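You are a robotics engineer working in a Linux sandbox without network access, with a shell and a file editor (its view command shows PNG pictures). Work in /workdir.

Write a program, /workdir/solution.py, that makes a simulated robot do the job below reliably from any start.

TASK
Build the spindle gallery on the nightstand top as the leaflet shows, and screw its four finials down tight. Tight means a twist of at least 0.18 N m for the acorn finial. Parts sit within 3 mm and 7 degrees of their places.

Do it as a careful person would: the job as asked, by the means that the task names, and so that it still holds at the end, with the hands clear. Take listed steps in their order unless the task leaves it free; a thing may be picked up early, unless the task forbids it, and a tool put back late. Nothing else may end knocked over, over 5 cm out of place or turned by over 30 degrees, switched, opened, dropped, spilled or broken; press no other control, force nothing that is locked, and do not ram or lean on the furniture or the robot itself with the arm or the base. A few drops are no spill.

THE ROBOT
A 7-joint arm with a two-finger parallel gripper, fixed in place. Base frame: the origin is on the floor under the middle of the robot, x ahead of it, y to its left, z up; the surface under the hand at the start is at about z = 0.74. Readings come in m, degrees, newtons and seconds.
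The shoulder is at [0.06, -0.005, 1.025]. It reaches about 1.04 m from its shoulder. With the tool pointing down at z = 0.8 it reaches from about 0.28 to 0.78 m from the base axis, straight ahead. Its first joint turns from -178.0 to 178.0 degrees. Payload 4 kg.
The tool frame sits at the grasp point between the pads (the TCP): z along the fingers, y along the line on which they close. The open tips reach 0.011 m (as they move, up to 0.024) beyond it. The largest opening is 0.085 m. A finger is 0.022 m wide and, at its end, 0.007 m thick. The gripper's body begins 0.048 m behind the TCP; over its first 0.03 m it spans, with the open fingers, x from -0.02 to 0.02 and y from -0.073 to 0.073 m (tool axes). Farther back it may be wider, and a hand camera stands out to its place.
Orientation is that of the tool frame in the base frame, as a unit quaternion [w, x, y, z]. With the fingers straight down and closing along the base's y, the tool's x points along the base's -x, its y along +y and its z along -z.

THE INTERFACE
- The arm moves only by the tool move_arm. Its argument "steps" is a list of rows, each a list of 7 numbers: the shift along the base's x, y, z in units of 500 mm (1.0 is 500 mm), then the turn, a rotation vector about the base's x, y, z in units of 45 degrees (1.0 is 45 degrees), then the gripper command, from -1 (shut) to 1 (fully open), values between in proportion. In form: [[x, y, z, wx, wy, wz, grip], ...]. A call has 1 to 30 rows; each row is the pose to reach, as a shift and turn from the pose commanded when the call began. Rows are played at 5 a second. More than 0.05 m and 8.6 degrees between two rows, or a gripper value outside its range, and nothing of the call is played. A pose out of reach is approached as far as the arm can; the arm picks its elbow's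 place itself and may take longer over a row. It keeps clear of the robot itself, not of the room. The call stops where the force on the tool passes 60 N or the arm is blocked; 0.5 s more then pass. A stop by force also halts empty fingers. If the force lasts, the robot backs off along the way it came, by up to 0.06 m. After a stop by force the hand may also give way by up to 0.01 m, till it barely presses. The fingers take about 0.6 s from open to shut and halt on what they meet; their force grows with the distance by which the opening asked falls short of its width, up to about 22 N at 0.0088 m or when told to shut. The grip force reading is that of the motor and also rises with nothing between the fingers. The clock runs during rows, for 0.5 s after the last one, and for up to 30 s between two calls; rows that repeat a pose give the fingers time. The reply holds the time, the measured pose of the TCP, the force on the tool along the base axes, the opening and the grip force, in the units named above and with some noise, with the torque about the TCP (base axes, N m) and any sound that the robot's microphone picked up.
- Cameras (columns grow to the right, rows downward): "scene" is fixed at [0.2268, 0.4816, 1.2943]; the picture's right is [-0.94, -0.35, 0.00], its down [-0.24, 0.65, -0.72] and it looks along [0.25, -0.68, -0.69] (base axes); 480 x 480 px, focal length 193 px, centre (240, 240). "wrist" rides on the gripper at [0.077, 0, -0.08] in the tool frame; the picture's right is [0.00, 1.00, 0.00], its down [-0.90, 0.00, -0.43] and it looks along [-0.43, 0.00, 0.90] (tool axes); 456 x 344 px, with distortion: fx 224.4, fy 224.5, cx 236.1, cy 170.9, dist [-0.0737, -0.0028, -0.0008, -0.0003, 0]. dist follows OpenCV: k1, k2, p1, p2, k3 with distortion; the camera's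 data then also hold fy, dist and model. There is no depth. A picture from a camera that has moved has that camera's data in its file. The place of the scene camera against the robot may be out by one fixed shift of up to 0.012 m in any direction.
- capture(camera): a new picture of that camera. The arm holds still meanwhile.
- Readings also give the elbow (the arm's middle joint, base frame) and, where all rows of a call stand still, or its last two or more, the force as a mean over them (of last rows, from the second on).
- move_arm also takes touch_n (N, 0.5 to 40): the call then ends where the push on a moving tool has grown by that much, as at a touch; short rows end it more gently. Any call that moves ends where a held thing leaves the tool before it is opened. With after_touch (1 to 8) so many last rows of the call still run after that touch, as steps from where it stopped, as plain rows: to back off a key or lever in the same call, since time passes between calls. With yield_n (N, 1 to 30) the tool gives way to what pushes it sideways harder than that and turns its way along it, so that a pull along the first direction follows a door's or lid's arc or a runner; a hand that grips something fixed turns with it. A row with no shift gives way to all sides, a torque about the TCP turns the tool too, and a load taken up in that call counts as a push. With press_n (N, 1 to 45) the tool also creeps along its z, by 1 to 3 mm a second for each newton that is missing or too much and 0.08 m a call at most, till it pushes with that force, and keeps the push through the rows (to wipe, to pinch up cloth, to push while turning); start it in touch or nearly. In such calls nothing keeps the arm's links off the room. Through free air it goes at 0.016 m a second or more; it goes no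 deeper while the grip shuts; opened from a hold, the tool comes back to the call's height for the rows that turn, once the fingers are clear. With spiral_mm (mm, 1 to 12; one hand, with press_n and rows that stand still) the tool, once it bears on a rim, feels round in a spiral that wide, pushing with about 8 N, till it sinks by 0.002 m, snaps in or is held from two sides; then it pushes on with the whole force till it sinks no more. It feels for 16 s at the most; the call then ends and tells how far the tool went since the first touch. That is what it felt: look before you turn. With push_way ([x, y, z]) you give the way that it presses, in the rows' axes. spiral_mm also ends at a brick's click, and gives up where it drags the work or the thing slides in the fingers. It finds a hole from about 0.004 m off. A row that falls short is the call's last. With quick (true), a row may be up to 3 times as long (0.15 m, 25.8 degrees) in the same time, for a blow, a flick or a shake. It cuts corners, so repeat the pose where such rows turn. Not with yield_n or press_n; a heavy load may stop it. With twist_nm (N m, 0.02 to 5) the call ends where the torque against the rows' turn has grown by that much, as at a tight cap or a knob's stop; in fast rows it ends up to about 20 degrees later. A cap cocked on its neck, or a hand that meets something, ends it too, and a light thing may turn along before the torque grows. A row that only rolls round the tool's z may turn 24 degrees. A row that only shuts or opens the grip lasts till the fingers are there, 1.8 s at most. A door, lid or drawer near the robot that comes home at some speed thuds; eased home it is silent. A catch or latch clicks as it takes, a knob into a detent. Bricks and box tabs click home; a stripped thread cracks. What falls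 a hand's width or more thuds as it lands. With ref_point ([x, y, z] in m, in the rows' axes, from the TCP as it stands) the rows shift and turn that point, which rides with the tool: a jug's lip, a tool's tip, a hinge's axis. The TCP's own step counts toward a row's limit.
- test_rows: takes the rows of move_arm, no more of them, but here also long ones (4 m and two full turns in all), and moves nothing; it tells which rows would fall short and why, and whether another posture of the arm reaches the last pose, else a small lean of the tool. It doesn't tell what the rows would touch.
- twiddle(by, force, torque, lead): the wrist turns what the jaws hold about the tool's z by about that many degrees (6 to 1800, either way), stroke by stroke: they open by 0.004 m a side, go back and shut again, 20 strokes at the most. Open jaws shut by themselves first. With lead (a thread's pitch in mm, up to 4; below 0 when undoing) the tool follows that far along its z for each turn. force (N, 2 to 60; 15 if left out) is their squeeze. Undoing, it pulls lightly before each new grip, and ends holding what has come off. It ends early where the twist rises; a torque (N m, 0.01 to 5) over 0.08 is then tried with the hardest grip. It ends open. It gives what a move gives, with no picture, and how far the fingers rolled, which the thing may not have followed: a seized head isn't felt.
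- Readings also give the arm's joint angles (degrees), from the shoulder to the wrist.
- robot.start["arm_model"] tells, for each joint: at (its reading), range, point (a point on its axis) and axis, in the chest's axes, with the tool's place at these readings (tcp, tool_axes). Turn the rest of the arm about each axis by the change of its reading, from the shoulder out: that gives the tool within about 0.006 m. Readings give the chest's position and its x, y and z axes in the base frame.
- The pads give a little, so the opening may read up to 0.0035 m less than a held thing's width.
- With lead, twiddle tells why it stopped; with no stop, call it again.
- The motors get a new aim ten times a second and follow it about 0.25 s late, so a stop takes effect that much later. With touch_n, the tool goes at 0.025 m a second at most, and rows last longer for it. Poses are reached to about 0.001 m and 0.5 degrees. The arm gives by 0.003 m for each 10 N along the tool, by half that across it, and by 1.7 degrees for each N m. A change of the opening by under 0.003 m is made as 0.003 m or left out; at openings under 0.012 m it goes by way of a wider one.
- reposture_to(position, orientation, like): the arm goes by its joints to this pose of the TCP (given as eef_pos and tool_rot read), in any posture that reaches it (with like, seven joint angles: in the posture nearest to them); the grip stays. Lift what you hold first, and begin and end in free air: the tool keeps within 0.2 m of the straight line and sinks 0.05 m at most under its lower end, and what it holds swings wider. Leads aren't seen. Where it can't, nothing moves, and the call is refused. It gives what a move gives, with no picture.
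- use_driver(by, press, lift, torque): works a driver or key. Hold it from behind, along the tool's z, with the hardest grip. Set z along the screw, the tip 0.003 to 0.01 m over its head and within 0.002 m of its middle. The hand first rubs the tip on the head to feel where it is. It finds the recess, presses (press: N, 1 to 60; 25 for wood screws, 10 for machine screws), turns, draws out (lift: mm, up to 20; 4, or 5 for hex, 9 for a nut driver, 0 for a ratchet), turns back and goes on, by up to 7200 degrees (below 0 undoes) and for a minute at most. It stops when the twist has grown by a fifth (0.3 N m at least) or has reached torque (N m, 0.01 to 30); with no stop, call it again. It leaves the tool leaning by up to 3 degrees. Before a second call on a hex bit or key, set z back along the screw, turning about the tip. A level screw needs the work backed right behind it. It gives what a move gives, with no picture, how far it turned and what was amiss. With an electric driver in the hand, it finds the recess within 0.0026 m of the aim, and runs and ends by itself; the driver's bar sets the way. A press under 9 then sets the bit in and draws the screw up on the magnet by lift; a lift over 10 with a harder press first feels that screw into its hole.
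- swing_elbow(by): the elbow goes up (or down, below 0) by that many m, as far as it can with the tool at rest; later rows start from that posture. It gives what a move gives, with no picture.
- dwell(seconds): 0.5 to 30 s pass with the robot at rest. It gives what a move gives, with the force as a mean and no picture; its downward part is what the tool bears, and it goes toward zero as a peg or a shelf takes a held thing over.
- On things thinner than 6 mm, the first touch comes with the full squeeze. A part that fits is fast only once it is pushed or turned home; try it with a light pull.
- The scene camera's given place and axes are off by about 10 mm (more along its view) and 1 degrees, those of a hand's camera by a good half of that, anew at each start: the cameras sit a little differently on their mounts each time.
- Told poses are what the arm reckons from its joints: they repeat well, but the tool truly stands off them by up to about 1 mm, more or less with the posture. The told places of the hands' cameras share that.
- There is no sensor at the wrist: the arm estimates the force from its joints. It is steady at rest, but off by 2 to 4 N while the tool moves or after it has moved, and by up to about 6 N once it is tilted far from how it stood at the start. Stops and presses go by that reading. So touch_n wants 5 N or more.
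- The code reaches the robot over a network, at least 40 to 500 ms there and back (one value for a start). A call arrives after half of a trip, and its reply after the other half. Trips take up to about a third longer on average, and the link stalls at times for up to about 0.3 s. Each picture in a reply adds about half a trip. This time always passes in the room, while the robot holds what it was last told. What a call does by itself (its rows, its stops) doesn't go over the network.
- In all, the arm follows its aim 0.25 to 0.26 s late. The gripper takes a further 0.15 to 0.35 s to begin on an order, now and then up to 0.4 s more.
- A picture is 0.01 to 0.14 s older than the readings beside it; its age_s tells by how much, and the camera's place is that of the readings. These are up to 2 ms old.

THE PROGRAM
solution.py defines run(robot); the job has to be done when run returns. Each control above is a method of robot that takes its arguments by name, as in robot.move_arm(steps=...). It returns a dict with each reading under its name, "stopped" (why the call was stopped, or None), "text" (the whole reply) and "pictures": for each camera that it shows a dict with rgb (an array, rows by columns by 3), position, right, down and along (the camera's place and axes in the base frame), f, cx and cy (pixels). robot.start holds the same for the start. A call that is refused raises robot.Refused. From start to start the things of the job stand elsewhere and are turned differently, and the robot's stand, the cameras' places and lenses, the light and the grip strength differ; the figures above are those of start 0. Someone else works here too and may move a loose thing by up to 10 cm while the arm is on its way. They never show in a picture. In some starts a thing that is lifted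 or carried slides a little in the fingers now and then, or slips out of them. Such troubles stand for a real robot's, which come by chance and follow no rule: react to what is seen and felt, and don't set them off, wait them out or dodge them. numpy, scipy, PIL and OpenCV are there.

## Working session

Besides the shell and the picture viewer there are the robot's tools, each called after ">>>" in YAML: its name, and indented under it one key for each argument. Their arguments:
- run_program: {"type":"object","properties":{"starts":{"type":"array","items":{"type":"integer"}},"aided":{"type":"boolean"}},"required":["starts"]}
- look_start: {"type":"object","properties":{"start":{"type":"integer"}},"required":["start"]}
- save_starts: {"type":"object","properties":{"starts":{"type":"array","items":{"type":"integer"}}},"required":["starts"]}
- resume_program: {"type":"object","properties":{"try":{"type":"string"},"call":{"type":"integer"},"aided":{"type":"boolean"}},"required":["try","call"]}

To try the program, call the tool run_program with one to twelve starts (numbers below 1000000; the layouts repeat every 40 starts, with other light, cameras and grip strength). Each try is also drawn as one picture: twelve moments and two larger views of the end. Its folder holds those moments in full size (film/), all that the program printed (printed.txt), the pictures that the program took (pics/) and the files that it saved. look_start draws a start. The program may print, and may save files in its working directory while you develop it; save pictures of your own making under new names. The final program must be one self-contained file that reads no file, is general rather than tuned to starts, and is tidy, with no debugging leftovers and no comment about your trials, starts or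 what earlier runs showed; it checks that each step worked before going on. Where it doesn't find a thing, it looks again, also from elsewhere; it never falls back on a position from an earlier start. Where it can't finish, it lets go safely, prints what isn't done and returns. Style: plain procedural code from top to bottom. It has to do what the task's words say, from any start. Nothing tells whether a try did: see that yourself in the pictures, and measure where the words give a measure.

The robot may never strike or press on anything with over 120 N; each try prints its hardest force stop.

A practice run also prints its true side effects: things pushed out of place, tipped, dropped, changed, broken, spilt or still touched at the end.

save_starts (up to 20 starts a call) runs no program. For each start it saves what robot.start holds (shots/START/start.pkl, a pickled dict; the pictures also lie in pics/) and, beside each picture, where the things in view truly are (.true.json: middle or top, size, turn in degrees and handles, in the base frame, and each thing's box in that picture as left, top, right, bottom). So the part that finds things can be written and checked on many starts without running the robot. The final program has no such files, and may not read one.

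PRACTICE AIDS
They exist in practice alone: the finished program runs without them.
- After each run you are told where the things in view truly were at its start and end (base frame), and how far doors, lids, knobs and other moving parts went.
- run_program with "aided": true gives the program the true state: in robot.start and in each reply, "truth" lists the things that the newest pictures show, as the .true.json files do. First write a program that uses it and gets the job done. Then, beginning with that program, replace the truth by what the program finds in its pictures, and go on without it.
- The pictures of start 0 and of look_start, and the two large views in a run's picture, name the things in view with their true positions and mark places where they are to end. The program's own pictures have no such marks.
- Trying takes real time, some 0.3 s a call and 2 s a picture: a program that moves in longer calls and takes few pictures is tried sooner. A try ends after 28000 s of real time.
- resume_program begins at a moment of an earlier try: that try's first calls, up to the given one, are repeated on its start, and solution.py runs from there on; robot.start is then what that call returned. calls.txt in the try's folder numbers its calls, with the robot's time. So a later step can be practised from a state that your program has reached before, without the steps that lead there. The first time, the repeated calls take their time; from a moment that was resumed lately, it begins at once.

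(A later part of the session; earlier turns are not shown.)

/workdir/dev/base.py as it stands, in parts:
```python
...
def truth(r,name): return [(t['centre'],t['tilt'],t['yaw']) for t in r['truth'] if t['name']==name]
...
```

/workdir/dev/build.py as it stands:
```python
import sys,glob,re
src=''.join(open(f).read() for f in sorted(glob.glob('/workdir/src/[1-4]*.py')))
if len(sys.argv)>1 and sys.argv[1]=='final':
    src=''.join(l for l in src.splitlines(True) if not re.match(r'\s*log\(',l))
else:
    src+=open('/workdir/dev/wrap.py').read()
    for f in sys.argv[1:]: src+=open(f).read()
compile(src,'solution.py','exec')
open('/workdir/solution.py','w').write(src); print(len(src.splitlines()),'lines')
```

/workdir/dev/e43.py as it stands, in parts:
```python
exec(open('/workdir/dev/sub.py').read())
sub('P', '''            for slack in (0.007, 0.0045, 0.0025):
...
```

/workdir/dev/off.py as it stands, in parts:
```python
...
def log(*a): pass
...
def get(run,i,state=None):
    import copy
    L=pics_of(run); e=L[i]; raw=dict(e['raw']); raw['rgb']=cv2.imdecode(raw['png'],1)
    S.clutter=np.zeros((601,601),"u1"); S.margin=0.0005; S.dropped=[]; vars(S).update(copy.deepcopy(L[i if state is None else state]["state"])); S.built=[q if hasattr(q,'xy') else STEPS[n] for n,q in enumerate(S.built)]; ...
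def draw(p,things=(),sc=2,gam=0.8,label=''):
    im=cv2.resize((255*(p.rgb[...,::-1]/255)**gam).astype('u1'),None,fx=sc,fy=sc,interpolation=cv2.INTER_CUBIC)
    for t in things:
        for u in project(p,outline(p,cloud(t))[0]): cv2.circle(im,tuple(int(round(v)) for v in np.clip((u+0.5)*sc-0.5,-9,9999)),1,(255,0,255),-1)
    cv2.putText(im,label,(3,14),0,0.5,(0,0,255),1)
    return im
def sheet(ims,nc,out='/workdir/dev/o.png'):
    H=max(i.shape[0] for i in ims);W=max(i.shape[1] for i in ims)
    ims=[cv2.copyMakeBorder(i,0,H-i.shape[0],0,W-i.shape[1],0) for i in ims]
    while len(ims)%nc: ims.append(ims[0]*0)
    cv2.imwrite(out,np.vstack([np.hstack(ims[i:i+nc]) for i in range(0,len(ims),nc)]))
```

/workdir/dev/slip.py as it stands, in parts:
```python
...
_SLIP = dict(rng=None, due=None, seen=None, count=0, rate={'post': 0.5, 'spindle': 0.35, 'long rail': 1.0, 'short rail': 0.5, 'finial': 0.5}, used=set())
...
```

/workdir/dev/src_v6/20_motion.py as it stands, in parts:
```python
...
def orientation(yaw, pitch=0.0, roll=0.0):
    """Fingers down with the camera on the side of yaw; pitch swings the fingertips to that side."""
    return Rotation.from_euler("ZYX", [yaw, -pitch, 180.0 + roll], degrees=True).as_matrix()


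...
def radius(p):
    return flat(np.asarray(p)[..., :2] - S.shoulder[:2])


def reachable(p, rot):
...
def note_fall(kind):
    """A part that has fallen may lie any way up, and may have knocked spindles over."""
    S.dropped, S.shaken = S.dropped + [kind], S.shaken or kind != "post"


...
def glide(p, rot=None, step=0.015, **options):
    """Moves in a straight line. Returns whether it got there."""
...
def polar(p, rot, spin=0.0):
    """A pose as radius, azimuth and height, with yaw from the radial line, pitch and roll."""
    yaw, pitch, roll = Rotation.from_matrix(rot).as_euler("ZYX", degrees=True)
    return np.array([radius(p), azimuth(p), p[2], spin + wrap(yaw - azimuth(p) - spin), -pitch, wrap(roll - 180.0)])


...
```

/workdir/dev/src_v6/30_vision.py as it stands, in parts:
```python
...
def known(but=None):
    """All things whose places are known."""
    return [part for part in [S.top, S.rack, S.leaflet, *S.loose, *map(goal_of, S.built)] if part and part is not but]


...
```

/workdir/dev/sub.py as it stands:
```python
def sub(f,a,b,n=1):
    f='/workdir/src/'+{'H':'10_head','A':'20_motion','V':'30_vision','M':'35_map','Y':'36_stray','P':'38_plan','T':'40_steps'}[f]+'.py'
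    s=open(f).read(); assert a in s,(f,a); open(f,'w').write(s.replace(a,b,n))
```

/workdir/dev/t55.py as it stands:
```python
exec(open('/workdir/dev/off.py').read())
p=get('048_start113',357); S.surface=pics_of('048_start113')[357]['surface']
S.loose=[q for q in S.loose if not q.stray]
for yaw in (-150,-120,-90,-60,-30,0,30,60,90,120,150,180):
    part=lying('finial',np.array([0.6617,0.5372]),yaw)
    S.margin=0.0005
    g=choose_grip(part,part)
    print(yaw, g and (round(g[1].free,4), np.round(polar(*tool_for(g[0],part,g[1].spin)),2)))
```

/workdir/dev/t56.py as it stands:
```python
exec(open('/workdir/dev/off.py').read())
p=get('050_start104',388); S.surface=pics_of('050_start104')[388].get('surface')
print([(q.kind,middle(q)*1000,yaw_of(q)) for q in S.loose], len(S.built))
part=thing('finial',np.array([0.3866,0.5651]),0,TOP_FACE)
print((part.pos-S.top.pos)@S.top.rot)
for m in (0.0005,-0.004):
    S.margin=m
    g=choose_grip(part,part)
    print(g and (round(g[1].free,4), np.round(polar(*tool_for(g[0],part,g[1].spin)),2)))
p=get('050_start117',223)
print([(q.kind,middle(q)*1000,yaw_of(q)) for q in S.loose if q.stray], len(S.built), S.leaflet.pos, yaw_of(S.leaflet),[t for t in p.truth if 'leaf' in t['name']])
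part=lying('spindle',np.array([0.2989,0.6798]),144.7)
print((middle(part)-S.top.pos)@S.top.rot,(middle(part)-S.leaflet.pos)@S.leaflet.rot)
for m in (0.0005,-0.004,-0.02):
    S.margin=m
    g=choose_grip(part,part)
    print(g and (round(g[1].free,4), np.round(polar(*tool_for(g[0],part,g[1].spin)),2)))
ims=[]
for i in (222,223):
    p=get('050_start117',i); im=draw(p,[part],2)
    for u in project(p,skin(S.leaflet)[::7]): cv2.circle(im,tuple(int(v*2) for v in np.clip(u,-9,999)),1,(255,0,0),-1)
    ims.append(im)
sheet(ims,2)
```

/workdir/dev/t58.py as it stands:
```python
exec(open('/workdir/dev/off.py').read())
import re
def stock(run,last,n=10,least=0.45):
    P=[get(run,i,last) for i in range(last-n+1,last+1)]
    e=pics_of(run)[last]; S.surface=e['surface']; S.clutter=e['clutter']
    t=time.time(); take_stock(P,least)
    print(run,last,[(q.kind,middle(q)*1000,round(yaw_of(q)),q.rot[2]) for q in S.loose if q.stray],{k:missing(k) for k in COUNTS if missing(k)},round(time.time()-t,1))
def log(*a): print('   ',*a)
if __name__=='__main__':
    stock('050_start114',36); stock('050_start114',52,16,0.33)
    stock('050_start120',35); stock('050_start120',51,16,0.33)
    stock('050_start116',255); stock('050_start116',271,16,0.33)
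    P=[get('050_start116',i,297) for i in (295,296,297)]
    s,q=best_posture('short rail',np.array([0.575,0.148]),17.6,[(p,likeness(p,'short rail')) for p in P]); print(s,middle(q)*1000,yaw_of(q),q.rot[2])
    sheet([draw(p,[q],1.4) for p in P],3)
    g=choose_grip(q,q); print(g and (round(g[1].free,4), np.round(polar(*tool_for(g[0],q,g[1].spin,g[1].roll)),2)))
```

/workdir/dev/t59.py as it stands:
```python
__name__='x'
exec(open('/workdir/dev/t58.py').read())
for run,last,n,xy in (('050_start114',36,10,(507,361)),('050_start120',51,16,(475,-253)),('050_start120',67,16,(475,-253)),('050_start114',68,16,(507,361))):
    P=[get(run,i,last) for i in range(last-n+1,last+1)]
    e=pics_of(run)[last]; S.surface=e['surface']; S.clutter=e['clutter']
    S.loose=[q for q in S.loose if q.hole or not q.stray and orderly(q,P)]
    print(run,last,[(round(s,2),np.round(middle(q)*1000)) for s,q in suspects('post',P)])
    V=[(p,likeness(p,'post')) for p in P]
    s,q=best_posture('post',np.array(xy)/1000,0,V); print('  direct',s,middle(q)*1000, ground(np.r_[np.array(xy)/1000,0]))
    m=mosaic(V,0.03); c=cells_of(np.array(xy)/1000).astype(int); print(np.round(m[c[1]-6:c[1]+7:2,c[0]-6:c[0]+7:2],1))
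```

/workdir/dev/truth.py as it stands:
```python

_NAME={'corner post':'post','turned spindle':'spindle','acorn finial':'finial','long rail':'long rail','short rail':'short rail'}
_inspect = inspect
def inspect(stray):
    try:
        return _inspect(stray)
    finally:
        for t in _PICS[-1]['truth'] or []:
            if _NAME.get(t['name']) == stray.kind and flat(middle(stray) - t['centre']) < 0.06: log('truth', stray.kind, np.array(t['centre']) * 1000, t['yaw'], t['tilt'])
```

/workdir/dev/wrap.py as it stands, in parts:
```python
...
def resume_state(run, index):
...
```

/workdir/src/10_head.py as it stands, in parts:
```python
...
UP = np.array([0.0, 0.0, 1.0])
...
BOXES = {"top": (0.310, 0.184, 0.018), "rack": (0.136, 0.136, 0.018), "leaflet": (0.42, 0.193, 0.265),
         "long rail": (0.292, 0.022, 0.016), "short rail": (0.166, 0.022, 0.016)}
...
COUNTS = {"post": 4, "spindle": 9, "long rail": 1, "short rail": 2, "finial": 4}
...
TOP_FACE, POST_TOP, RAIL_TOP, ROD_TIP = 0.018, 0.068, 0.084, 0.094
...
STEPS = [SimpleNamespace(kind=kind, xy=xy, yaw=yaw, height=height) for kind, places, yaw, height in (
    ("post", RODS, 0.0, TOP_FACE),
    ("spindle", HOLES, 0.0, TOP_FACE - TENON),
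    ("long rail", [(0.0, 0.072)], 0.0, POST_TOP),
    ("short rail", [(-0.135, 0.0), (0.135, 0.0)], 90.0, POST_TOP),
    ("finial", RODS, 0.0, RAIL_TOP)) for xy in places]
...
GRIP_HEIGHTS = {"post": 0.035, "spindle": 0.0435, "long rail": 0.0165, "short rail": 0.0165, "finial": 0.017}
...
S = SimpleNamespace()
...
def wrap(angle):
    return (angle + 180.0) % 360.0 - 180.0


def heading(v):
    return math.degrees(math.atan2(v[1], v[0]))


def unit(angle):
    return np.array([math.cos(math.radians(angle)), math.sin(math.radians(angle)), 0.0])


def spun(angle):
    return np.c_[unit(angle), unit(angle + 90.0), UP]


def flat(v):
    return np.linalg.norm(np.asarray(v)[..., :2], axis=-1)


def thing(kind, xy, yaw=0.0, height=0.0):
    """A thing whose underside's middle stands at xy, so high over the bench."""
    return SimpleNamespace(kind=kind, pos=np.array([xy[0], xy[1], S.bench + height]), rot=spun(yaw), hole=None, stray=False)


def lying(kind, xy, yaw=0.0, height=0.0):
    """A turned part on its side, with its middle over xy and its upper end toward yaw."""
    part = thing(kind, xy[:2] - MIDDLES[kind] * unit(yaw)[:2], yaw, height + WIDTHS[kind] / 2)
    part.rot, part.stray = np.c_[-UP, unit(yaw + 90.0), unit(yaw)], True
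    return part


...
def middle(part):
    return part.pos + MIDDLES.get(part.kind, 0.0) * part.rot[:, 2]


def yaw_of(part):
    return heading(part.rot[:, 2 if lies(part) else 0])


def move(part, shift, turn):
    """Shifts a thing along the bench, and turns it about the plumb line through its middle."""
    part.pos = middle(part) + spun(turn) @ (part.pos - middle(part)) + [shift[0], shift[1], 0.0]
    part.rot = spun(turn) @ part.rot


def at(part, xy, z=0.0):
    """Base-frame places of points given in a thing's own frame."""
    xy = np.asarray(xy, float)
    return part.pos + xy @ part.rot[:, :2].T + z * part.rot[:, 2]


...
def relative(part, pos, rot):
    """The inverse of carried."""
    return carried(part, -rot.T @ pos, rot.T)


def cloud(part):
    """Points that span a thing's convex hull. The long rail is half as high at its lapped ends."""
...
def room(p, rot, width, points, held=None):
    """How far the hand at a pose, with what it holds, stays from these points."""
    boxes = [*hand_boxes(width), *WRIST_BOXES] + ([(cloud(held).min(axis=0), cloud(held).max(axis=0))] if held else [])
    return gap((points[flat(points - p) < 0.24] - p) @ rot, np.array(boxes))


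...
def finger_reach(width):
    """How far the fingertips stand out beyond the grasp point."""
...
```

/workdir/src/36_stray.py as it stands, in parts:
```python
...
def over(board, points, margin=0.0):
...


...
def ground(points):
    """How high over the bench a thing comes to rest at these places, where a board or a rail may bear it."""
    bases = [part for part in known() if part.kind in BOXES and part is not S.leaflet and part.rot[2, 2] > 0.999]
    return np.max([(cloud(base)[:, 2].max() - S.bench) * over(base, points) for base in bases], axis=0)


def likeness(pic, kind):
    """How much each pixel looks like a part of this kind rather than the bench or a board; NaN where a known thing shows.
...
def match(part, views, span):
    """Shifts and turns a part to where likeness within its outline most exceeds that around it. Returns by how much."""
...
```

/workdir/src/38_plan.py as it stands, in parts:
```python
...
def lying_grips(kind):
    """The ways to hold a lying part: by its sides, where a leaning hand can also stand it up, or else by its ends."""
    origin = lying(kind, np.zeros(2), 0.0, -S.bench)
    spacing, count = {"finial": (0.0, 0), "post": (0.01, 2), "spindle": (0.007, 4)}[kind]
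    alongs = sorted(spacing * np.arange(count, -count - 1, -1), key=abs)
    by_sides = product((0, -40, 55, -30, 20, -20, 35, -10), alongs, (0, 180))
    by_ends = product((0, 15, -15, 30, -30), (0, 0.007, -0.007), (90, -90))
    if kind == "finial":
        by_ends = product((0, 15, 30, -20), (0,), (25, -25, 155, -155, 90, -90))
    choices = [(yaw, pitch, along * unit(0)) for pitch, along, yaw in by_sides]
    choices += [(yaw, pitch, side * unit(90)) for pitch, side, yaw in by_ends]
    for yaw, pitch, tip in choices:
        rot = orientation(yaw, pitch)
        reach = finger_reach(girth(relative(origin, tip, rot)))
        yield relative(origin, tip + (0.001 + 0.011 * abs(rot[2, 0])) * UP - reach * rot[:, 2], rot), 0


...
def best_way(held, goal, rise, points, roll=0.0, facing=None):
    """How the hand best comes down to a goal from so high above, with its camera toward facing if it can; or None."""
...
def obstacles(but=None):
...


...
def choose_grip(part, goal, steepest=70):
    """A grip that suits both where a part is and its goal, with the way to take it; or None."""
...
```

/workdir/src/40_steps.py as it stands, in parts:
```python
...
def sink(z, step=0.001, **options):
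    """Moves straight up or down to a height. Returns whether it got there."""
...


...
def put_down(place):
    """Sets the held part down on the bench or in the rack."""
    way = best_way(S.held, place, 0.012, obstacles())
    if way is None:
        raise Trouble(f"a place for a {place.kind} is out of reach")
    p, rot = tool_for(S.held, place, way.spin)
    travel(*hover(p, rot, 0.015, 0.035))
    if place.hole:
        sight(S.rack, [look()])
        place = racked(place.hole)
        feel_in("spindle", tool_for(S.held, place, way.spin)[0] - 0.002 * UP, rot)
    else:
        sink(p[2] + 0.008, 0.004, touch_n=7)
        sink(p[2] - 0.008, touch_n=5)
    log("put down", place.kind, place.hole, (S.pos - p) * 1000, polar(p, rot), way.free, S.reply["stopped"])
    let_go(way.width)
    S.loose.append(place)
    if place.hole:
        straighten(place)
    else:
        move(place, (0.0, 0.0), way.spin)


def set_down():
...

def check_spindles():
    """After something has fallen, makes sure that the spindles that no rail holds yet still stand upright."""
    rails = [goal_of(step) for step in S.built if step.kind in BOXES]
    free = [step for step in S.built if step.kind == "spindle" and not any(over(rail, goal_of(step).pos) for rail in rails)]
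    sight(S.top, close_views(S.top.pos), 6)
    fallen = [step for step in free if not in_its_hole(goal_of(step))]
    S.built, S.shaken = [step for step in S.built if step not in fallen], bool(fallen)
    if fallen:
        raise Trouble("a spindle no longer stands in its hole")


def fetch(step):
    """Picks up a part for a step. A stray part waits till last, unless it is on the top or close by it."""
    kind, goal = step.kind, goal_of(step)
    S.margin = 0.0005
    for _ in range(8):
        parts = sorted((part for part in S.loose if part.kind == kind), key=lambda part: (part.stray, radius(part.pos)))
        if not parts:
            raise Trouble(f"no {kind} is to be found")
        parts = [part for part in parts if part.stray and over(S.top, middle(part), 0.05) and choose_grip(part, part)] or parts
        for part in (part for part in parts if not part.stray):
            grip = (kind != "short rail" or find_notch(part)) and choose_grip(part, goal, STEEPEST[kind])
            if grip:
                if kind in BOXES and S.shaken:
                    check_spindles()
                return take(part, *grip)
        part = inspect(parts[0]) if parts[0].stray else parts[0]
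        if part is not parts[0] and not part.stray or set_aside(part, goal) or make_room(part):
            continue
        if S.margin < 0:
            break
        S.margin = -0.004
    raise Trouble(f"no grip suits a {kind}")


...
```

```bash
cd /workdir && python3 - <<'E'
exec(open('/workdir/dev/sub.py').read())
sub('Y','''    bases = [part for part in known() if part.kind in BOXES and part is not S.leaflet and part.rot[2, 2] > 0.999]
    return np.max([(cloud(base)[:, 2].max() - S.bench) * over(base, points) for base in bases], axis=0)
''','''    rails = [part for part in known() if "rail" in part.kind and part.rot[2, 2] > 0.999]
    heights = [(cloud(rail)[:, 2].max() - S.bench) * over(rail, points, 0.005) for rail in rails]
    return np.max([TOP_FACE * (over(S.top, points) | over(S.rack, points)), *heights], axis=0)
''')
sub('P','''    by_ends = product((0, 15, -15, 30, -30), (0, 0.007, -0.007), (90, -90))
    if kind == "finial":
        by_ends = product((0, 15, 30, -20), (0,), (25, -25, 155, -155, 90, -90))
    choices = [(yaw, pitch, along * unit(0)) for pitch, along, yaw in by_sides]
    choices += [(yaw, pitch, side * unit(90)) for pitch, side, yaw in by_ends]
''','''    by_ends = product((90, 85, 95), (0, 15, -15, 30, -30, 40), (0, 0.007, -0.007), (1, -1))
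    if kind == "finial":
        by_ends = product((25, 155, 90, 70, 110, 45, 135), (0, 15, 30, -20, 50, -45), (0,), (1, -1))
    choices = [(yaw, pitch, along * unit(0)) for pitch, along, yaw in by_sides]
    choices += [(sign * yaw, pitch, side * unit(90)) for yaw, pitch, side, sign in by_ends]
''')
E
python3 dev/t59.py | grep -v "^ \[\|^\[\[" | sed 's/np.float64//g; s/array//g' | grep -o "^050[^ ]* [0-9]*\|((0.[3-9][0-9]*), ([^)]*)\|direct.*"; python3 dev/t55.py; python3 dev/t56.py | tail -4
cat > dev/t60.py <<'E'
exec(open('/workdir/dev/off.py').read())
for last in (340,343,356,359,372,375,388,391):
    P=[get('050_start104',i,last) for i in range(last-2,last+1)]
    V=[(p,likeness(p,'finial')) for p in P]
    xy=np.array([0.387,0.566])
    parts=[thing('finial',xy,0,TOP_FACE)]+[lying('finial',xy,t,TOP_FACE) for t in range(0,360,45)]
    print(last,np.array([match(q,V,0.008) for q in parts]))
sheet([np.hstack([draw(p,[parts[0]],1.3),cv2.resize(cv2.cvtColor((np.nan_to_num(l,nan=-0.5)*160+80).clip(0,255).astype('u1'),cv2.COLOR_GRAY2BGR),None,fx=1.3,fy=1.3)]) for p,l in V[:2]],1)
E
python3 dev/t60.py
```

```text
050_start114 36
((0.33), ([511., 361., 765.])
((0.6), ([508., 360., 781.])
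direct 0.6012213047844484 [507.8  360.2  781.02] 0.016000000000000014
050_start120 51
((0.35), ([ 476., -259.,  765.])
((0.67), ([ 477., -252.,  781.])
direct 0.6701169861156023 [ 477.   -252.2   781.03] 0.016000000000000014
050_start120 67
((0.67), ([ 476., -252.,  781.])
direct 0.6687777033396791 [ 476.2  -252.2   781.03] 0.016000000000000014
050_start114 68
((0.38), ([510., 361., 765.])
((0.59), ([508., 360., 781.])
direct 0.580675952200059 [507.8  360.2  781.02] 0.016000000000000014
-150 (np.float64(0.0215), array([ 0.8 , 40.62,  0.77, 59.38, 50.  ,  0.  ]))
-120 (np.float64(0.0174), array([ 0.79, 40.83,  0.77, 44.17, 50.  ,  0.  ]))
-90 (np.float64(0.0179), array([   0.8 ,   40.9 ,    0.77, -130.9 ,  -40.  ,    0.  ]))
-60 (np.float64(0.0233), array([ 0.8 , 40.67,  0.77, 54.33, 50.  ,  0.  ]))
-30 (np.float64(0.0024), array([   0.8 ,   41.39,    0.77, -141.39,  -20.  ,    0.  ]))
0 (np.float64(0.0198), array([ 0.79, 40.75,  0.77, 49.25, 50.  ,  0.  ]))
30 (np.float64(0.0215), array([ 0.8 , 40.62,  0.77, 59.38, 50.  ,  0.  ]))
60 (np.float64(0.0174), array([ 0.79, 40.83,  0.77, 44.17, 50.  ,  0.  ]))
90 (np.float64(0.0179), array([   0.8 ,   40.9 ,    0.77, -130.9 ,  -40.  ,   -0.  ]))
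120 (np.float64(0.0233), array([ 0.8 , 40.67,  0.77, 54.33, 50.  ,  0.  ]))
150 (np.float64(0.002), array([ 0.8 , 41.22,  0.77, 38.78, 30.  ,  0.  ]))
180 (np.float64(0.0198), array([ 0.79, 40.75,  0.77, 49.25, 50.  , -0.  ]))
[-0.09  0.15  0.01] [-0.17 -0.1   0.01]
(np.float64(0.0044), array([  0.71,  70.92,   0.76, 158.78, -15.  ,  -0.  ]))
(np.float64(0.0044), array([  0.71,  70.92,   0.76, 158.78, -15.  ,  -0.  ]))
(np.float64(0.0044), array([  0.71,  70.92,   0.76, 158.78, -15.  ,  -0.  ]))
340 [0.49 0.54 0.54 0.5  0.48 0.51 0.52 0.43 0.44]
343 [0.52 0.57 0.56 0.51 0.52 0.54 0.54 0.49 0.49]
356 [0.47 0.53 0.53 0.45 0.46 0.49 0.49 0.42 0.42]
359 [0.51 0.56 0.57 0.51 0.51 0.54 0.53 0.48 0.48]
372 [0.5  0.52 0.52 0.49 0.47 0.49 0.5  0.44 0.44]
375 [0.48 0.52 0.52 0.47 0.47 0.48 0.49 0.43 0.43]
388 [0.46 0.54 0.54 0.49 0.47 0.52 0.52 0.42 0.42]
391 [0.52 0.6  0.59 0.53 0.51 0.58 0.57 0.49 0.5 ]
```

```bash
cd /workdir && cat > dev/t61.py <<'E'
exec(open('/workdir/dev/off.py').read())
p=get('050_start104',388)
def sg(part,pitch,least):
    heights = cloud(part)[:, 2]
    origin = relative(part, np.r_[middle(part)[:2], heights.min()], spun(yaw_of(part)))
    rot = orientation(0, pitch)
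    p = GRIP_HEIGHTS['finial'] * UP - 0.01 * rot[:, 2]
    tips = p[2] + 0.024 * rot[2, 2] - 0.011 * abs(rot[2, 0])
    return relative(origin, p + max(least - tips, 0.0) * UP, rot)
pts=obstacles()
for xy in ((-0.11,0.03),(-0.113,0.05),(-0.10,0.04),(-0.105,0.0),(-0.115,0.0),(-0.09,0.05),(0.0,0.052),(0.02,0.058),(-0.11,-0.05)):
    part=thing('finial',at(S.top,xy),0,TOP_FACE)
    print(xy)
    for least in (0.0025,0.008):
        print('   ',least,[(pitch,round(1000*getattr(best_way(sg(part,pitch,least),part,0.04,pts),'free',-0.099),1)) for pitch in (0,15,25,30,35,45,55)])
E
python3 dev/t61.py | sed 's/np.float64//g'
```

```text
(-0.11, 0.03)
    0.0025 [(0, (-14.6)), (15, (-12.2)), (25, (-8.6)), (30, (-5.9)), (35, (-11.6)), (45, (-15.2)), (55, (-18.4))]
    0.008 [(0, (-9.6)), (15, (-8.7)), (25, (-7.3)), (30, (-6.5)), (35, (-11.6)), (45, (-13.8)), (55, (-16.2))]
(-0.113, 0.05)
    0.0025 [(0, (-14.6)), (15, (-14.6)), (25, (-13.9)), (30, (-12.5)), (35, (-10.3)), (45, (-13.2)), (55, (-16.2))]
    0.008 [(0, (-9.6)), (15, (-10.4)), (25, (-10.9)), (30, (-10.5)), (35, (-10.1)), (45, (-9.4)), (55, (-16.3))]
(-0.1, 0.04)
    0.0025 [(0, (-14.6)), (15, (-13.4)), (25, (-9.2)), (30, (-11.0)), (35, (-16.3)), (45, (-13.4)), (55, (-18.5))]
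    0.008 [(0, (-9.6)), (15, (-9.2)), (25, (-8.0)), (30, (-11.0)), (35, (-15.8)), (45, (-14.4)), (55, (-16.3))]
(-0.105, 0.0)
    0.0025 [(0, (-3.7)), (15, (2.9)), (25, (3.1)), (30, (3.0)), (35, (2.9)), (45, (-6.8)), (55, (-15.4))]
    0.008 [(0, (-3.7)), (15, (6.0)), (25, (7.0)), (30, (7.1)), (35, (6.1)), (45, (-2.9)), (55, (-10.9))]
(-0.115, 0.0)
    0.0025 [(0, (-13.1)), (15, (-1.7)), (25, (3.2)), (30, (2.9)), (35, (1.7)), (45, (-6.7)), (55, (-15.3))]
    0.008 [(0, (-9.6)), (15, (-3.1)), (25, (2.0)), (30, (1.8)), (35, (1.4)), (45, (-2.8)), (55, (-10.9))]
(-0.09, 0.05)
    0.0025 [(0, (-14.6)), (15, (-12.4)), (25, (-7.5)), (30, (-12.8)), (35, (-11.5)), (45, (-13.0)), (55, (-19.4))]
    0.008 [(0, (-9.6)), (15, (-8.4)), (25, (-6.6)), (30, (-8.9)), (35, (-10.8)), (45, (-10.3)), (55, (-16.7))]
(0.0, 0.052)
    0.0025 [(0, (-13.0)), (15, (-1.9)), (25, (3.0)), (30, (2.9)), (35, (2.9)), (45, (-4.2)), (55, (-7.5))]
    0.008 [(0, (-9.6)), (15, (-3.0)), (25, (2.8)), (30, (4.3)), (35, (1.3)), (45, (0.5)), (55, (-4.9))]
(0.02, 0.058)
    0.0025 [(0, (-12.4)), (15, (-7.1)), (25, (-0.6)), (30, (-3.1)), (35, (-5.3)), (45, (-5.6)), (55, (-4.5))]
    0.008 [(0, (-9.6)), (15, (-5.7)), (25, (-2.7)), (30, (-4.8)), (35, (-6.1)), (45, (-8.1)), (55, (-4.2))]
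(-0.11, -0.05)
    0.0025 [(0, (-9.4)), (15, (0.7)), (25, (3.4)), (30, (2.9)), (35, (2.9)), (45, (2.9)), (55, (2.8))]
    0.008 [(0, (-9.4)), (15, (0.9)), (25, (4.7)), (30, (4.9)), (35, (4.4)), (45, (3.8)), (55, (3.9))]
```

```bash
cd /workdir && python3 - <<'E'
exec(open('/workdir/dev/sub.py').read())
sub('T','''def check_spindles():''','''def drag(part):
    """Sets the shut fingertips on a stray part that no grip suits, and draws it toward the open. Returns whether it did."""
    points, heights = obstacles(part), cloud(part)[:, 2]
    crest = np.r_[middle(part)[:2], heights.max()]
    near = points[(points[:, 2] > heights.min() + 0.004) & (points[:, 2] < crest[2] + 0.06) & (flat(points - crest) < 0.2)]
    pulls = sorted((0.03 * unit(way) for way in range(0, 360, 15)),
                   key=lambda pull: 0.2 * radius(crest + pull) - flat(near - crest - pull).min(initial=0.05))
    for pitch, pull, turn, back in product((0, 15, -15, 30, -30), pulls[:5], (0, 180, 90, -90), (0.2, 0.0, -0.2)):
        rot = orientation(heading(pull) + turn, pitch)
        p = crest - back * pull - finger_reach(0.0) * rot[:, 2]
        if all(reachable(q, rot) and room(q, rot, 0.0, points) > 0.002 for q in (p, p + pull, p + 0.02 * UP, p + 0.05 * UP)):
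            S.width = 0.0
            travel(p + 0.05 * UP, rot)
            sink(p[2] + 0.008, 0.004, touch_n=7) and sink(p[2] - 0.01, touch_n=6)
            log("drag", part.kind, heading(pull), pitch, turn, back, (S.pos - p) * 1000, S.reply["stopped"])
            glide(S.aim + pull - 0.001 * UP, step=0.002, touch_n=15)
            log("dragged", (S.pos - p) * 1000, S.reply["stopped"], S.reply["wrist_force"])
            sink(S.aim[2] + 0.05, 0.008)
            move(part, pull / 2, 0.0)
            return True
    return False


def check_spindles():''')
sub('T','''    for _ in range(8):
        parts = sorted(''','''    for attempt in range(8):
        parts = sorted(''')
sub('T','''            continue
        if S.margin < 0:
''','''            continue
        if part.stray and attempt < 4 and drag(part):
            continue
        if S.margin < 0:
''')
sub('T','''    """Sets the held part down on the bench or in the rack."""''','''    """Sets the held part down on the bench or in the rack. A finial may have turned in the fingers, so it counts as stray."""''')
sub('T','''        move(place, (0.0, 0.0), way.spin)
''','''        move(place, (0.0, 0.0), way.spin)
        place.stray = place.stray or place.kind == "finial"
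''')
E
sed -n '/^def fetch/,/^# ---/p' src/40_steps.py; cat > dev/t62.py <<'E'
exec(open('/workdir/dev/off.py').read())
p=get('050_start104',388)
class Done(Exception): pass
def travel(p,rot,*a): print('  pose',np.round(polar(p,rot),2),'top-frame yaw',round(wrap(heading(rot[:,0])-yaw_of(S.top)))); raise Done
for xy in ((-0.11,0.03),(-0.113,0.05),(-0.10,0.04),(-0.115,0.052),(0.113,0.05),(0.10,0.04),(0.115,0.045),(-0.09,0.05),(0.02,0.058)):
  for part in (thing('finial',at(S.top,xy),0,TOP_FACE),lying('finial',at(S.top,xy),0,TOP_FACE)):
    print(xy,end=''); t=time.time()
    try: print(drag(part),time.time()-t)
    except Done: pass
E
python3 dev/t62.py; grep -n "finial" runs/050_start104/log.txt | sed -n '/INJECT/,$p' | head -14 | cut -c1-140; grep -c . runs/050_start104/calls.txt; sed -n '1440,1450p' runs/050_start104/calls.txt | cut -c1-100
```

```text
def fetch(step):
    """Picks up a part for a step. A stray part waits till last, unless it is on the top or close by it."""
    kind, goal = step.kind, goal_of(step)
    S.margin = 0.0005
    for attempt in range(8):
        parts = sorted((part for part in S.loose if part.kind == kind), key=lambda part: (part.stray, radius(part.pos)))
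        if not parts:
            raise Trouble(f"no {kind} is to be found")
        parts = [part for part in parts if part.stray and over(S.top, middle(part), 0.05) and choose_grip(part, part)] or parts
        for part in (part for part in parts if not part.stray):
            grip = (kind != "short rail" or find_notch(part)) and choose_grip(part, goal, STEEPEST[kind])
            if grip:
                if kind in BOXES and S.shaken:
                    check_spindles()
                return take(part, *grip)
        part = inspect(parts[0]) if parts[0].stray else parts[0]
        if part is not parts[0] and not part.stray or set_aside(part, goal) or make_room(part):
            continue
        if part.stray and attempt < 4 and drag(part):
            continue
        if S.margin < 0:
            break
        S.margin = -0.004
    raise Trouble(f"no grip suits a {kind}")


# ---------------------------------------------------------------- building
(-0.11, 0.03)  pose [   0.65   59.63    0.86 -149.63   -0.     -0.  ] top-frame yaw -23
(-0.11, 0.03)  pose [ 0.64 59.33  0.86 30.67 15.    0.  ] top-frame yaw 157
(-0.113, 0.05)False 1.2833137512207031
(-0.113, 0.05)False 1.2699406147003174
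(-0.1, 0.04)  pose [ 0.66 58.67  0.86  1.33 -0.    0.  ] top-frame yaw 127
(-0.1, 0.04)False 1.4006049633026123
(-0.115, 0.052)False 1.2872745990753174
(-0.115, 0.052)False 1.2414987087249756
(0.113, 0.05)False 1.1614832878112793
(0.113, 0.05)False 1.158506155014038
(0.1, 0.04)  pose [  0.56  41.86   0.86 123.14  -0.     0.  ] top-frame yaw -128
(0.1, 0.04)  pose [  0.56  42.93   0.86 -57.93  30.     0.  ] top-frame yaw 52
(0.115, 0.045)  pose [  0.56  41.45   0.86 -71.45  15.     0.  ] top-frame yaw 37
(0.115, 0.045)False 1.226881980895996
(-0.09, 0.05)  pose [  0.65  57.7    0.86 152.3   -0.    -0.  ] top-frame yaw -83
(-0.09, 0.05)  pose [  0.65  57.7    0.86 -12.7   15.     0.  ] top-frame yaw 112
(0.02, 0.058)  pose [  0.6   49.43   0.86 -34.43  30.     0.  ] top-frame yaw 82
(0.02, 0.058)  pose [  0.6   48.83   0.86 -18.83  15.     0.  ] top-frame yaw 97
338:[c1206 p222] INJECT finial 16
339:[c1206 p222] LOST finial [391.73 558.8  891.49] 0 2446.2
340:[c1206 p222] TROUBLE in put_in a finial slipped out of the fingers
342:[c1211 p222] TROUBLE a finial is not in its place 
343:[c1211 p222] STEP finial (-0.135 0.072) 1 2456.3
345:[c1231 p232] found finial [387.45 565.77 770.02] 0.476  stray
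346:[c1231 p232] truth finial [386. 564. 773.] 85 0
348:[c1231 p232] survey {'post': 0, 'spindle': 0, 'long rail': 0, 'short rail': 0, 'finial': 0}
349:[c1233 p233] sight finial 1 0.347 [-1.55 -0.43] 0
350:[c1241 p233] gripped finial 0.0707 230 0 0.04 0.0255 [0.01 0.71 0.1 ] [ 0.51  4.54  0.77  0.95 -0.    0.  ] 2508.5
357:[c1262 p235] STEP finial (0.135 0.072) 0 2725.6
358:[c1264 p236] sight finial 0.976 0.349 [-1.14 -1.92] 0
359:[c1271 p236] gripped finial 0.0241 240 0 0.04 0.0255 [-0.16  1.28  0.06] [ 0.6  13.73  0.77  1.76 -0.    0.  ] 2742.2
366:[c1289 p238] STEP finial (-0.135 -0.072) 0 2958.6
1635
1440 3433.6 s move_arm
1441 3433.6 s capture
1442 3435.6 s move_arm
1443 3435.7 s capture
1444 3438.1 s move_arm
1445 3438.3 s capture
1446 3440.7 s move_arm
1447 3440.8 s capture
1448 3443.4 s move_arm
1449 3443.4 s capture
1450 3454.6 s move_arm
```

```bash
cd /workdir && python3 - <<'E'
exec(open('/workdir/dev/sub.py').read())
sub('T','''        parts = [part for part in parts if part.stray and over(S.top, middle(part), 0.05) and choose_grip(part, part)] or parts
''','''        urgent = [part for part in parts if part.stray and over(S.top, middle(part), 0.05)]
        parts = [part for part in urgent if S.margin > 0 or choose_grip(part, part)] or parts
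''')
sub('T','room(q, rot, 0.0, points) > 0.002 for q','room(q, rot, 0.0, points) > 0.001 for q')
E
cat dev/quick.py; cat > dev/mkr.sh <<'E'
#!/bin/bash
# mkr.sh RUN PIC KIND [nslip]
cat > /workdir/dev/rr.py <<EOF

resume_state('$1', $2)
def after_resume():
    S.held = None; S.taken = None; S.misses = []; note_fall('$3')
    S.loose = [q for q in S.loose if not q.stray]
for _k in _SLIP['rate']: _SLIP['rate'][_k] = 0
_check = check
_LEFT = [${4:-1}]
def check(step):
    _check(step)
    if step.kind == '$3' and not any(q.kind == '$3' for q in S.loose) and len([s for s in S.built if s.kind == '$3']) == COUNTS['$3'] - 1:
        S.built.append(step); log('KIND DONE'); raise KeyboardInterrupt
_build = build
def build():
    try: _build()
    except KeyboardInterrupt: S.built = list(STEPS); S.tight = list(STEPS)
EOF
cd /workdir; python3 dev/build.py dev/truth.py dev/quick.py dev/slip.py dev/rr.py
E
chmod +x dev/mkr.sh; dev/mkr.sh 050_start104 222 finial; grep -n "INJECT" runs/050_start117/log.txt
```

```text
def screw_down(seat):
    S.held = None
    for by in (900, 900, 500):
        if twist(by, 15, 0.25): break
    return True
1862 lines
20:[c52 p20] INJECT post 0
70:[c218 p47] INJECT spindle 4
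```

>>> resume_program:
  try: "050_start104"
  call: 1211
  aided: true

```text
start 104: the program ran to its end; ended at 2457 s after 1 calls; force stops 0; side effects: none; picture: runs/051_start104/film.png
truly, at the start (base frame, m): nightstand top middle [0.406, 0.481, 0.787], turned -67.0 degrees; corner post middle [0.784, 0.273, 0.765], turned -101.0 degrees; corner post middle [0.522, 0.291, 0.765], turned 83.0 degrees; corner post middle [0.714, 0.463, 0.765], turned 46.0 degrees; corner post middle [0.372, 0.25, 0.765], turned 164.0 degrees; turned spindle middle [0.088, 0.612, 0.783], turned -45.0 degrees; turned spindle middle [0.12, 0.58, 0.783], turned -45.0 degrees; turned spindle middle [0.152, 0.548, 0.783], turned -45.0 degrees; turned spindle middle [0.12, 0.644, 0.783], turned -45.0 degrees; turned spindle middle [0.152, 0.612, 0.783], turned -45.0 degrees; turned spindle middle [0.184, 0.58, 0.783], turned -45.0 degrees; turned spindle middle [0.152, 0.675, 0.783], turned -45.0 degrees; turned spindle middle [0.215, 0.612, 0.783], turned -45.0 degrees; long rail middle [0.094, 0.539, 0.748], turned 133.0 degrees; short rail middle [0.563, 0.2, 0.748], turned 41.0 degrees; short rail middle [0.769, 0.178, 0.748], turned 134.0 degrees
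truly, at the end (base frame, m): nightstand top middle [0.405, 0.451, 0.787], turned -66.0 degrees; corner post middle [0.525, 0.356, 0.783], turned 22.0 degrees; corner post middle [0.285, 0.546, 0.783], turned 159.0 degrees; corner post middle [0.417, 0.604, 0.783], turned -167.0 degrees; turned spindle middle [0.471, 0.48, 0.783], turned -66.0 degrees; turned spindle middle [0.453, 0.521, 0.783], turned -67.0 degrees; turned spindle middle [0.435, 0.563, 0.783], turned -56.0 degrees; turned spindle middle [0.373, 0.585, 0.783], turned -67.0 degrees; turned spindle middle [0.489, 0.439, 0.783], turned -67.0 degrees; turned spindle middle [0.329, 0.565, 0.783], turned -67.0 degrees; turned spindle middle [0.507, 0.397, 0.783], turned -58.0 degrees; long rail middle [0.471, 0.48, 0.816], turned -66.0 degrees; short rail middle [0.351, 0.575, 0.816], turned 23.0 degrees; short rail middle [0.459, 0.328, 0.816], turned 23.0 degrees; acorn finial middle [0.67, 0.202, 0.755], turned -127.0 degrees; acorn finial middle [0.567, 0.041, 0.755], turned 117.0 degrees
Trouble: 'scene'.
Trouble: 'scene'.
Trouble: 'scene'.
Trouble: 'scene'.
Trouble: 'scene'.
Trouble: 'scene'.
Trouble: 'scene'.
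Trouble: 'scene'.
Trouble: 'scene'.
Trouble: 'scene'.
Stopped: a finial could not be put in its place.
Trouble: 'scene'.
Not done: the finial at (-0.135, 0.072) on the top.
Not done: the finial at (0.135, 0.072) on the top.
Not done: the finial at (-0.135, -0.072) on the top.
Not done: the finial at (0.135, -0.072) on the top.
16 built; 10 troubles; [c1 p0] END 2456.3 cpu 0.798
```

```bash
cd /workdir && sed -i "s/^for _k in _SLIP/_SLIP['rng'] = random.Random(1)\nfor _k in _SLIP/" dev/mkr.sh && dev/mkr.sh 050_start104 222 finial; grep -n "LOST" runs/050_start117/log.txt
```

```text
1863 lines
21:[c52 p20] LOST post [451.13 198.93 925.25] 0 105.8
71:[c218 p47] LOST spindle [252.26 619.49 841.89] 0 409.4
107:[c355 p68] LOST spindle [109.6  647.48 868.12] 0 661.5
```

>>> resume_program:
  try: "050_start104"
  call: 1211
  aided: true

```text
start 104: the program ran to its end; ended at 3624 s after 221 calls; force stops 0; side effects: none; picture: runs/052_start104/film.png
truly, at the start (base frame, m): nightstand top middle [0.406, 0.481, 0.787], turned -67.0 degrees; corner post middle [0.784, 0.273, 0.765], turned -101.0 degrees; corner post middle [0.522, 0.291, 0.765], turned 83.0 degrees; corner post middle [0.714, 0.463, 0.765], turned 46.0 degrees; corner post middle [0.372, 0.25, 0.765], turned 164.0 degrees; turned spindle middle [0.088, 0.612, 0.783], turned -45.0 degrees; turned spindle middle [0.12, 0.58, 0.783], turned -45.0 degrees; turned spindle middle [0.152, 0.548, 0.783], turned -45.0 degrees; turned spindle middle [0.12, 0.644, 0.783], turned -45.0 degrees; turned spindle middle [0.152, 0.612, 0.783], turned -45.0 degrees; turned spindle middle [0.184, 0.58, 0.783], turned -45.0 degrees; turned spindle middle [0.152, 0.675, 0.783], turned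 -45.0 degrees; turned spindle middle [0.215, 0.612, 0.783], turned -45.0 degrees; long rail middle [0.094, 0.539, 0.748], turned 133.0 degrees; short rail middle [0.563, 0.2, 0.748], turned 41.0 degrees; short rail middle [0.769, 0.178, 0.748], turned 134.0 degrees
truly, at the end (base frame, m): nightstand top middle [0.405, 0.448, 0.787], turned -66.0 degrees; corner post middle [0.285, 0.544, 0.783], turned 159.0 degrees; turned spindle middle [0.471, 0.477, 0.783], turned -66.0 degrees; turned spindle middle [0.453, 0.519, 0.783], turned -67.0 degrees; turned spindle middle [0.435, 0.56, 0.783], turned -56.0 degrees; turned spindle middle [0.373, 0.582, 0.783], turned -67.0 degrees; turned spindle middle [0.489, 0.436, 0.783], turned -67.0 degrees; turned spindle middle [0.329, 0.563, 0.783], turned -67.0 degrees; turned spindle middle [0.507, 0.395, 0.783], turned -58.0 degrees; long rail middle [0.471, 0.477, 0.816], turned -66.0 degrees; short rail middle [0.351, 0.572, 0.816], turned 24.0 degrees; short rail middle [0.459, 0.325, 0.816], turned 24.0 degrees; acorn finial middle [0.285, 0.543, 0.839], turned 54.0 degrees; acorn finial middle [0.417, 0.601, 0.839], turned 154.0 degrees; acorn finial middle [0.525, 0.353, 0.84], turned -92.0 degrees; acorn finial middle [0.393, 0.296, 0.839], turned 38.0 degrees
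Trouble: no finial is to be found.
20 built; 1 troubles; [c221 p37] END 3623.7 cpu 73.3
```

```bash
cd /workdir && grep -v "probe\|sight\|height\|twiddle" runs/052_start104/log.txt | cut -c1-150 | head -50
```

```text
[c1 p0] STEP finial (-0.135 0.072) 0 2456.3
[c10 p1] gripped finial 0.0705 230 0 0.04 0.0255 [ 0.05  0.07 -0.3 ] [ 0.51  4.55  0.77  0.93 -0.    0.  ] 2471.4
[c31 p3] STEP finial (0.135 0.072) 0 2690.2
[c40 p4] gripped finial 0.0242 240 0 0.04 0.0255 [ 0.09 -0.2   0.02] [ 0.6  13.73  0.77  1.75 -0.    0.  ] 2704.2
[c62 p6] STEP finial (-0.135 -0.072) 0 2905.3
[c71 p7] gripped finial 1 0 0 0.04 0.0255 [-0.14  0.33 -0.09] [ 0.64 18.31  0.77  1.05 -0.    0.  ] 2917.2
[c92 p9] STEP finial (0.135 -0.072) 0 3129.6
[c92 p9] TROUBLE no finial is to be found 
[c92 p9] STEP finial (0.135 -0.072) 1 3129.6
[c112 p19] leaflet 0.823
[c112 p19] found finial [387.15 564.47 770.02] 0.48  stray
[c112 p19] truth finial [387. 563. 773.] 85 0
[c112 p19] truth spindle [437. 317. 783.] 90 180
[c112 p19] survey {'post': 0, 'spindle': 0, 'long rail': 0, 'short rail': 0, 'finial': 0}
[c118 p22] inspect finial [387.95 563.67 771.02] 13.6 0.544 lying 3
[c118 p22] truth finial [418. 603. 839.] 154.0 0
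[c118 p22] truth finial [387. 563. 773.] 85 0
[c121 p22] drag finial -90 15 180 0 [0.5  0.63 5.63] stopped in row 8: TOUCH
[c122 p22] dragged [  0.5  -29.67   4.33] None (0.4 1.7 0.3)
[c129 p25] inspect finial [387.95 562.27 770.02] 13.6 0.49  3
[c133 p25] drag finial -90 0 0 -0.2 [0.05 0.75 0.07] stopped in row 15: TOUCH
[c134 p25] dragged [ -0.25 -29.55  -1.63] None (0.1 1.6 0.4)
[c142 p28] inspect finial [386.75 541.27 771.02] -88.9 0.605 lying 3
[c147 p28] ground [-0.29 -0.74  0.07] stopped in row 10: TOUCH (0.4 1.9 1.2)
[c150 p28] gripped finial 0.00115 0 0 0.031 0.026 [-0.19 -0.24 -0.52] [   0.62   58.27    0.79 -147.18  -30.      0.  ] 3290.7
[c154 p28] travel stopped None [ 94.73  32.75 121.67] (58.1 67.5 -12.6 22.1 -1.7 117.7 -27.1) (out of reach, approached as far as the arm can: row 1 (
[c154 p28] unwind (58.1 67.5 -12.6 22.1 -1.7 117.7 -27.1) [  0.56  65.98   0.92 -26.85 -29.65   0.34]
[c156 p28] unwound (65.2 26.4 -1.1 58.6 0.3 95 -0.4) [ 0.5  65.93  1.12 -0.27  0.06  0.1 ]
[c159 p28] put down finial None [-0.07  0.05 -0.43] [  0.5   74.42   0.77 106.67 -30.    -0.  ] 0.0169 stopped in row 11: TOUCH
[c169 p31] inspect finial [206.65 474.77 753.02] 177.3 0.783 lying 3
[c169 p31] truth finial [204. 475. 753.] -89 90
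[c176 p31] ground [-0.08 -0.24 -0.28] stopped in row 9: TOUCH (0.4 -0.6 3)
[c180 p31] gripped finial 0.0132 0 0 0.04 0.0253 [ 0.22  0.16 -0.32] [  0.49  74.63   0.77 102.63 -40.     0.  ] 3367.9
[c185 p31] put down finial None [0.77 0.11 1.95] [ 0.5  71.6   0.77 65.67 50.    0.  ] 0.0146 stopped in row 11: TOUCH
[c195 p34] inspect finial [207.45 479.97 752.02] 137.3 0.792  3
[c195 p34] truth finial [207. 480. 755.] -59 0
[c202 p35] gripped finial 0.028 300 0 0.04 0.0253 [-0.5  -0.02 -0.  ] [ 0.5  72.94  0.77  4.33 -0.    0.  ] 3414.8
[c220 p37] KIND DONE
[c221 p37] END 3623.7 cpu 73.3
```

```bash
cd /workdir && dev/mkr.sh 050_start116 245 "short rail"
```

```text
1863 lines
```

>>> resume_program:
  try: "050_start116"
  call: 1344
  aided: true

```text
start 116: the program ran to its end; ended at 3559 s after 370 calls; force stops 0; side effects: none; picture: runs/053_start116/film.png
truly, at the start (base frame, m): nightstand top middle [0.565, 0.233, 0.787], turned -89.0 degrees; corner post middle [0.416, -0.027, 0.765], turned -66.0 degrees; corner post middle [0.558, -0.105, 0.765], turned -44.0 degrees; corner post middle [0.51, -0.084, 0.765], turned 26.0 degrees; corner post middle [0.483, -0.298, 0.765], turned 48.0 degrees; turned spindle middle [0.445, 0.475, 0.783], turned -90.0 degrees; turned spindle middle [0.445, 0.43, 0.783], turned -90.0 degrees; turned spindle middle [0.49, 0.52, 0.783], turned -90.0 degrees; turned spindle middle [0.49, 0.475, 0.783], turned -90.0 degrees; turned spindle middle [0.49, 0.43, 0.783], turned -90.0 degrees; turned spindle middle [0.535, 0.52, 0.783], turned -90.0 degrees; turned spindle middle [0.535, 0.475, 0.783], turned -90.0 degrees; turned spindle middle [0.535, 0.43, 0.783], turned -90.0 degrees; long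 rail middle [0.41, 0.2, 0.748], turned -93.0 degrees; short rail middle [0.558, -0.001, 0.748], turned 9.0 degrees; short rail middle [0.78, -0.097, 0.748], turned -167.0 degrees
truly, at the end (base frame, m): nightstand top middle [0.566, 0.233, 0.787], turned -89.0 degrees; corner post middle [0.636, 0.369, 0.783], turned -43.0 degrees; corner post middle [0.492, 0.367, 0.783], turned -121.0 degrees; corner post middle [0.495, 0.097, 0.783], turned -63.0 degrees; turned spindle middle [0.638, 0.189, 0.783], turned -98.0 degrees; turned spindle middle [0.638, 0.234, 0.783], turned -100.0 degrees; turned spindle middle [0.637, 0.324, 0.783], turned -88.0 degrees; turned spindle middle [0.588, 0.368, 0.783], turned -108.0 degrees; turned spindle middle [0.637, 0.279, 0.783], turned -90.0 degrees; turned spindle middle [0.54, 0.368, 0.783], turned -99.0 degrees; turned spindle middle [0.639, 0.144, 0.783], turned -92.0 degrees; long rail middle [0.638, 0.234, 0.816], turned 91.0 degrees; short rail middle [0.568, 0.098, 0.816], turned 1.0 degrees; short rail middle [0.564, 0.368, 0.816], turned 1.0 degrees; acorn finial middle [0.413, -0.127, 0.755], turned -66.0 degrees; acorn finial middle [0.467, -0.179, 0.755], turned -85.0 degrees
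Trouble: no short rail is to be found.
Trouble: the grip missed a short rail.
Trouble: the grip missed a short rail.
20 built; 3 troubles; [c370 p90] END 3558.9 cpu 113.7
```

```bash
cd /workdir && grep -v "probe\|sight\|height\|twiddle\|straighten" runs/053_start116/log.txt | cut -c1-150 | head -50;  dev/mkr.sh 050_start114 26 "post"
```

```text
[c1 p0] STEP short rail (-0.135 0) 0 2729.1
[c3 p1] notch [  0.71  -2.78   0.85 106.18 -12.     0.  ] [0.36 0.01] 0
[c68 p5] gripped short rail 0.0892 0 0 0.036 0.022 [-0.    0.47 -0.02] [   0.71   -7.98    0.77 -158.77   -0.     -0.  ] 2893.0
[c69 p6] in hand [0.11 0.42 0.  ] [-14.9   -0.    26.48] [256.81 105.13]
[c74 p7] in hand None [-14.78  -0.    26.48] [256.82 104.86]
[c81 p7] seated [0.2  0.12 0.  ] None (-3.1 1.7 12.5)
[c91 p7] STEP short rail (0.135 0) 0 2941.6
[c91 p7] TROUBLE no short rail is to be found 
[c91 p7] STEP short rail (0.135 0) 1 2941.6
[c111 p17] leaflet 0.846
[c111 p17] truth short rail [571. 153. 806.] 25 100
[c111 p17] truth spindle [591.  98. 783.] -93 180
[c111 p17] survey {'post': 0, 'spindle': 0, 'long rail': 0, 'short rail': 1, 'finial': 0}
[c131 p27] leaflet 0.826
[c144 p33] found short rail [569.94 154.49 807.68] 0.442  stray
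[c144 p33] truth short rail [571. 153. 806.] 25 100
[c144 p33] truth spindle [591.  98. 783.] -93 180
[c144 p33] survey {'post': 0, 'spindle': 0, 'long rail': 0, 'short rail': 0, 'finial': 0}
[c151 p36] inspect short rail [569.94 152.49 807.68] 24.5 0.439  3
[c151 p36] truth short rail [571. 153. 806.] 25 100
[c160 p36] gripped short rail 0.0186 0 12 0.03 0 [-0.22 -0.29 -0.16] [ 0.54 16.58  0.85  7.94 28.81 12.  ] 3091.8
[c162 p36] TROUBLE the grip missed a short rail 
[c162 p36] STEP short rail (0.135 0) 2 3095.3
[c182 p46] leaflet 0.843
[c182 p46] truth short rail [569. 157. 804.] 30 90
[c182 p46] truth spindle [591.  98. 783.] -93 180
[c182 p46] survey {'post': 0, 'spindle': 0, 'long rail': 0, 'short rail': 1, 'finial': 0}
[c202 p56] leaflet 0.831
[c215 p62] found short rail [550.74 146.29 800.19] 0.383  stray
[c215 p62] truth short rail [569. 157. 804.] 30 90
[c215 p62] truth spindle [591.  98. 783.] -93 180
[c215 p62] survey {'post': 0, 'spindle': 0, 'long rail': 0, 'short rail': 0, 'finial': 0}
[c222 p65] inspect short rail [556.74 150.29 800.19] 31.5 0.464  3
[c222 p65] truth short rail [569. 157. 804.] 30 90
[c228 p65] gripped short rail 0.0155 0 0 0.03 0.016 [-0.3   0.16  0.22] [ 0.51 16.53  0.82 14.99 22.68  0.  ] 3243.7
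[c233 p65] put down short rail None [0.38 0.8  2.55] [ 0.39 24.78  0.78 66.74 -0.   -0.  ] 0.0321 stopped in row 10: TOUCH
[c237 p66] underside 90 False
[c244 p66] gripped short rail 0.0294 0 -12 0.03 0 [ 0.29 -0.15  0.26] [ 0.42 31.18  0.78 58.82  7.82 12.11] 3288.4
[c246 p66] TROUBLE the grip missed a short rail 
[c246 p66] STEP short rail (0.135 0) 3 3291.9
[c266 p76] leaflet 0.848
[c266 p76] found short rail [401.74 177.39 751.04] 0.507  stray
[c266 p76] truth short rail [402. 177. 751.] 104.0 90
[c266 p76] truth spindle [591.  98. 783.] -93 180
[c266 p76] survey {'post': 0, 'spindle': 0, 'long rail': 0, 'short rail': 0, 'finial': 0}
[c273 p79] inspect short rail [400.94 176.99 751.04] 104.0 0.729  3
[c273 p79] truth short rail [402. 177. 751.] 104.0 90
[c278 p79] gripped short rail 0.0413 0 0 0.03 0.016 [0.4  0.18 0.36] [ 0.38 27.42  0.78 76.62 -0.    0.  ] 3360.1
[c283 p79] put down short rail None [0.72 0.   0.  ] [ 0.38 19.25  0.78 84.8  -0.    0.  ] 0.0225 stopped in row 12: TOUCH
[c287 p80] underside 90 True
1863 lines
```

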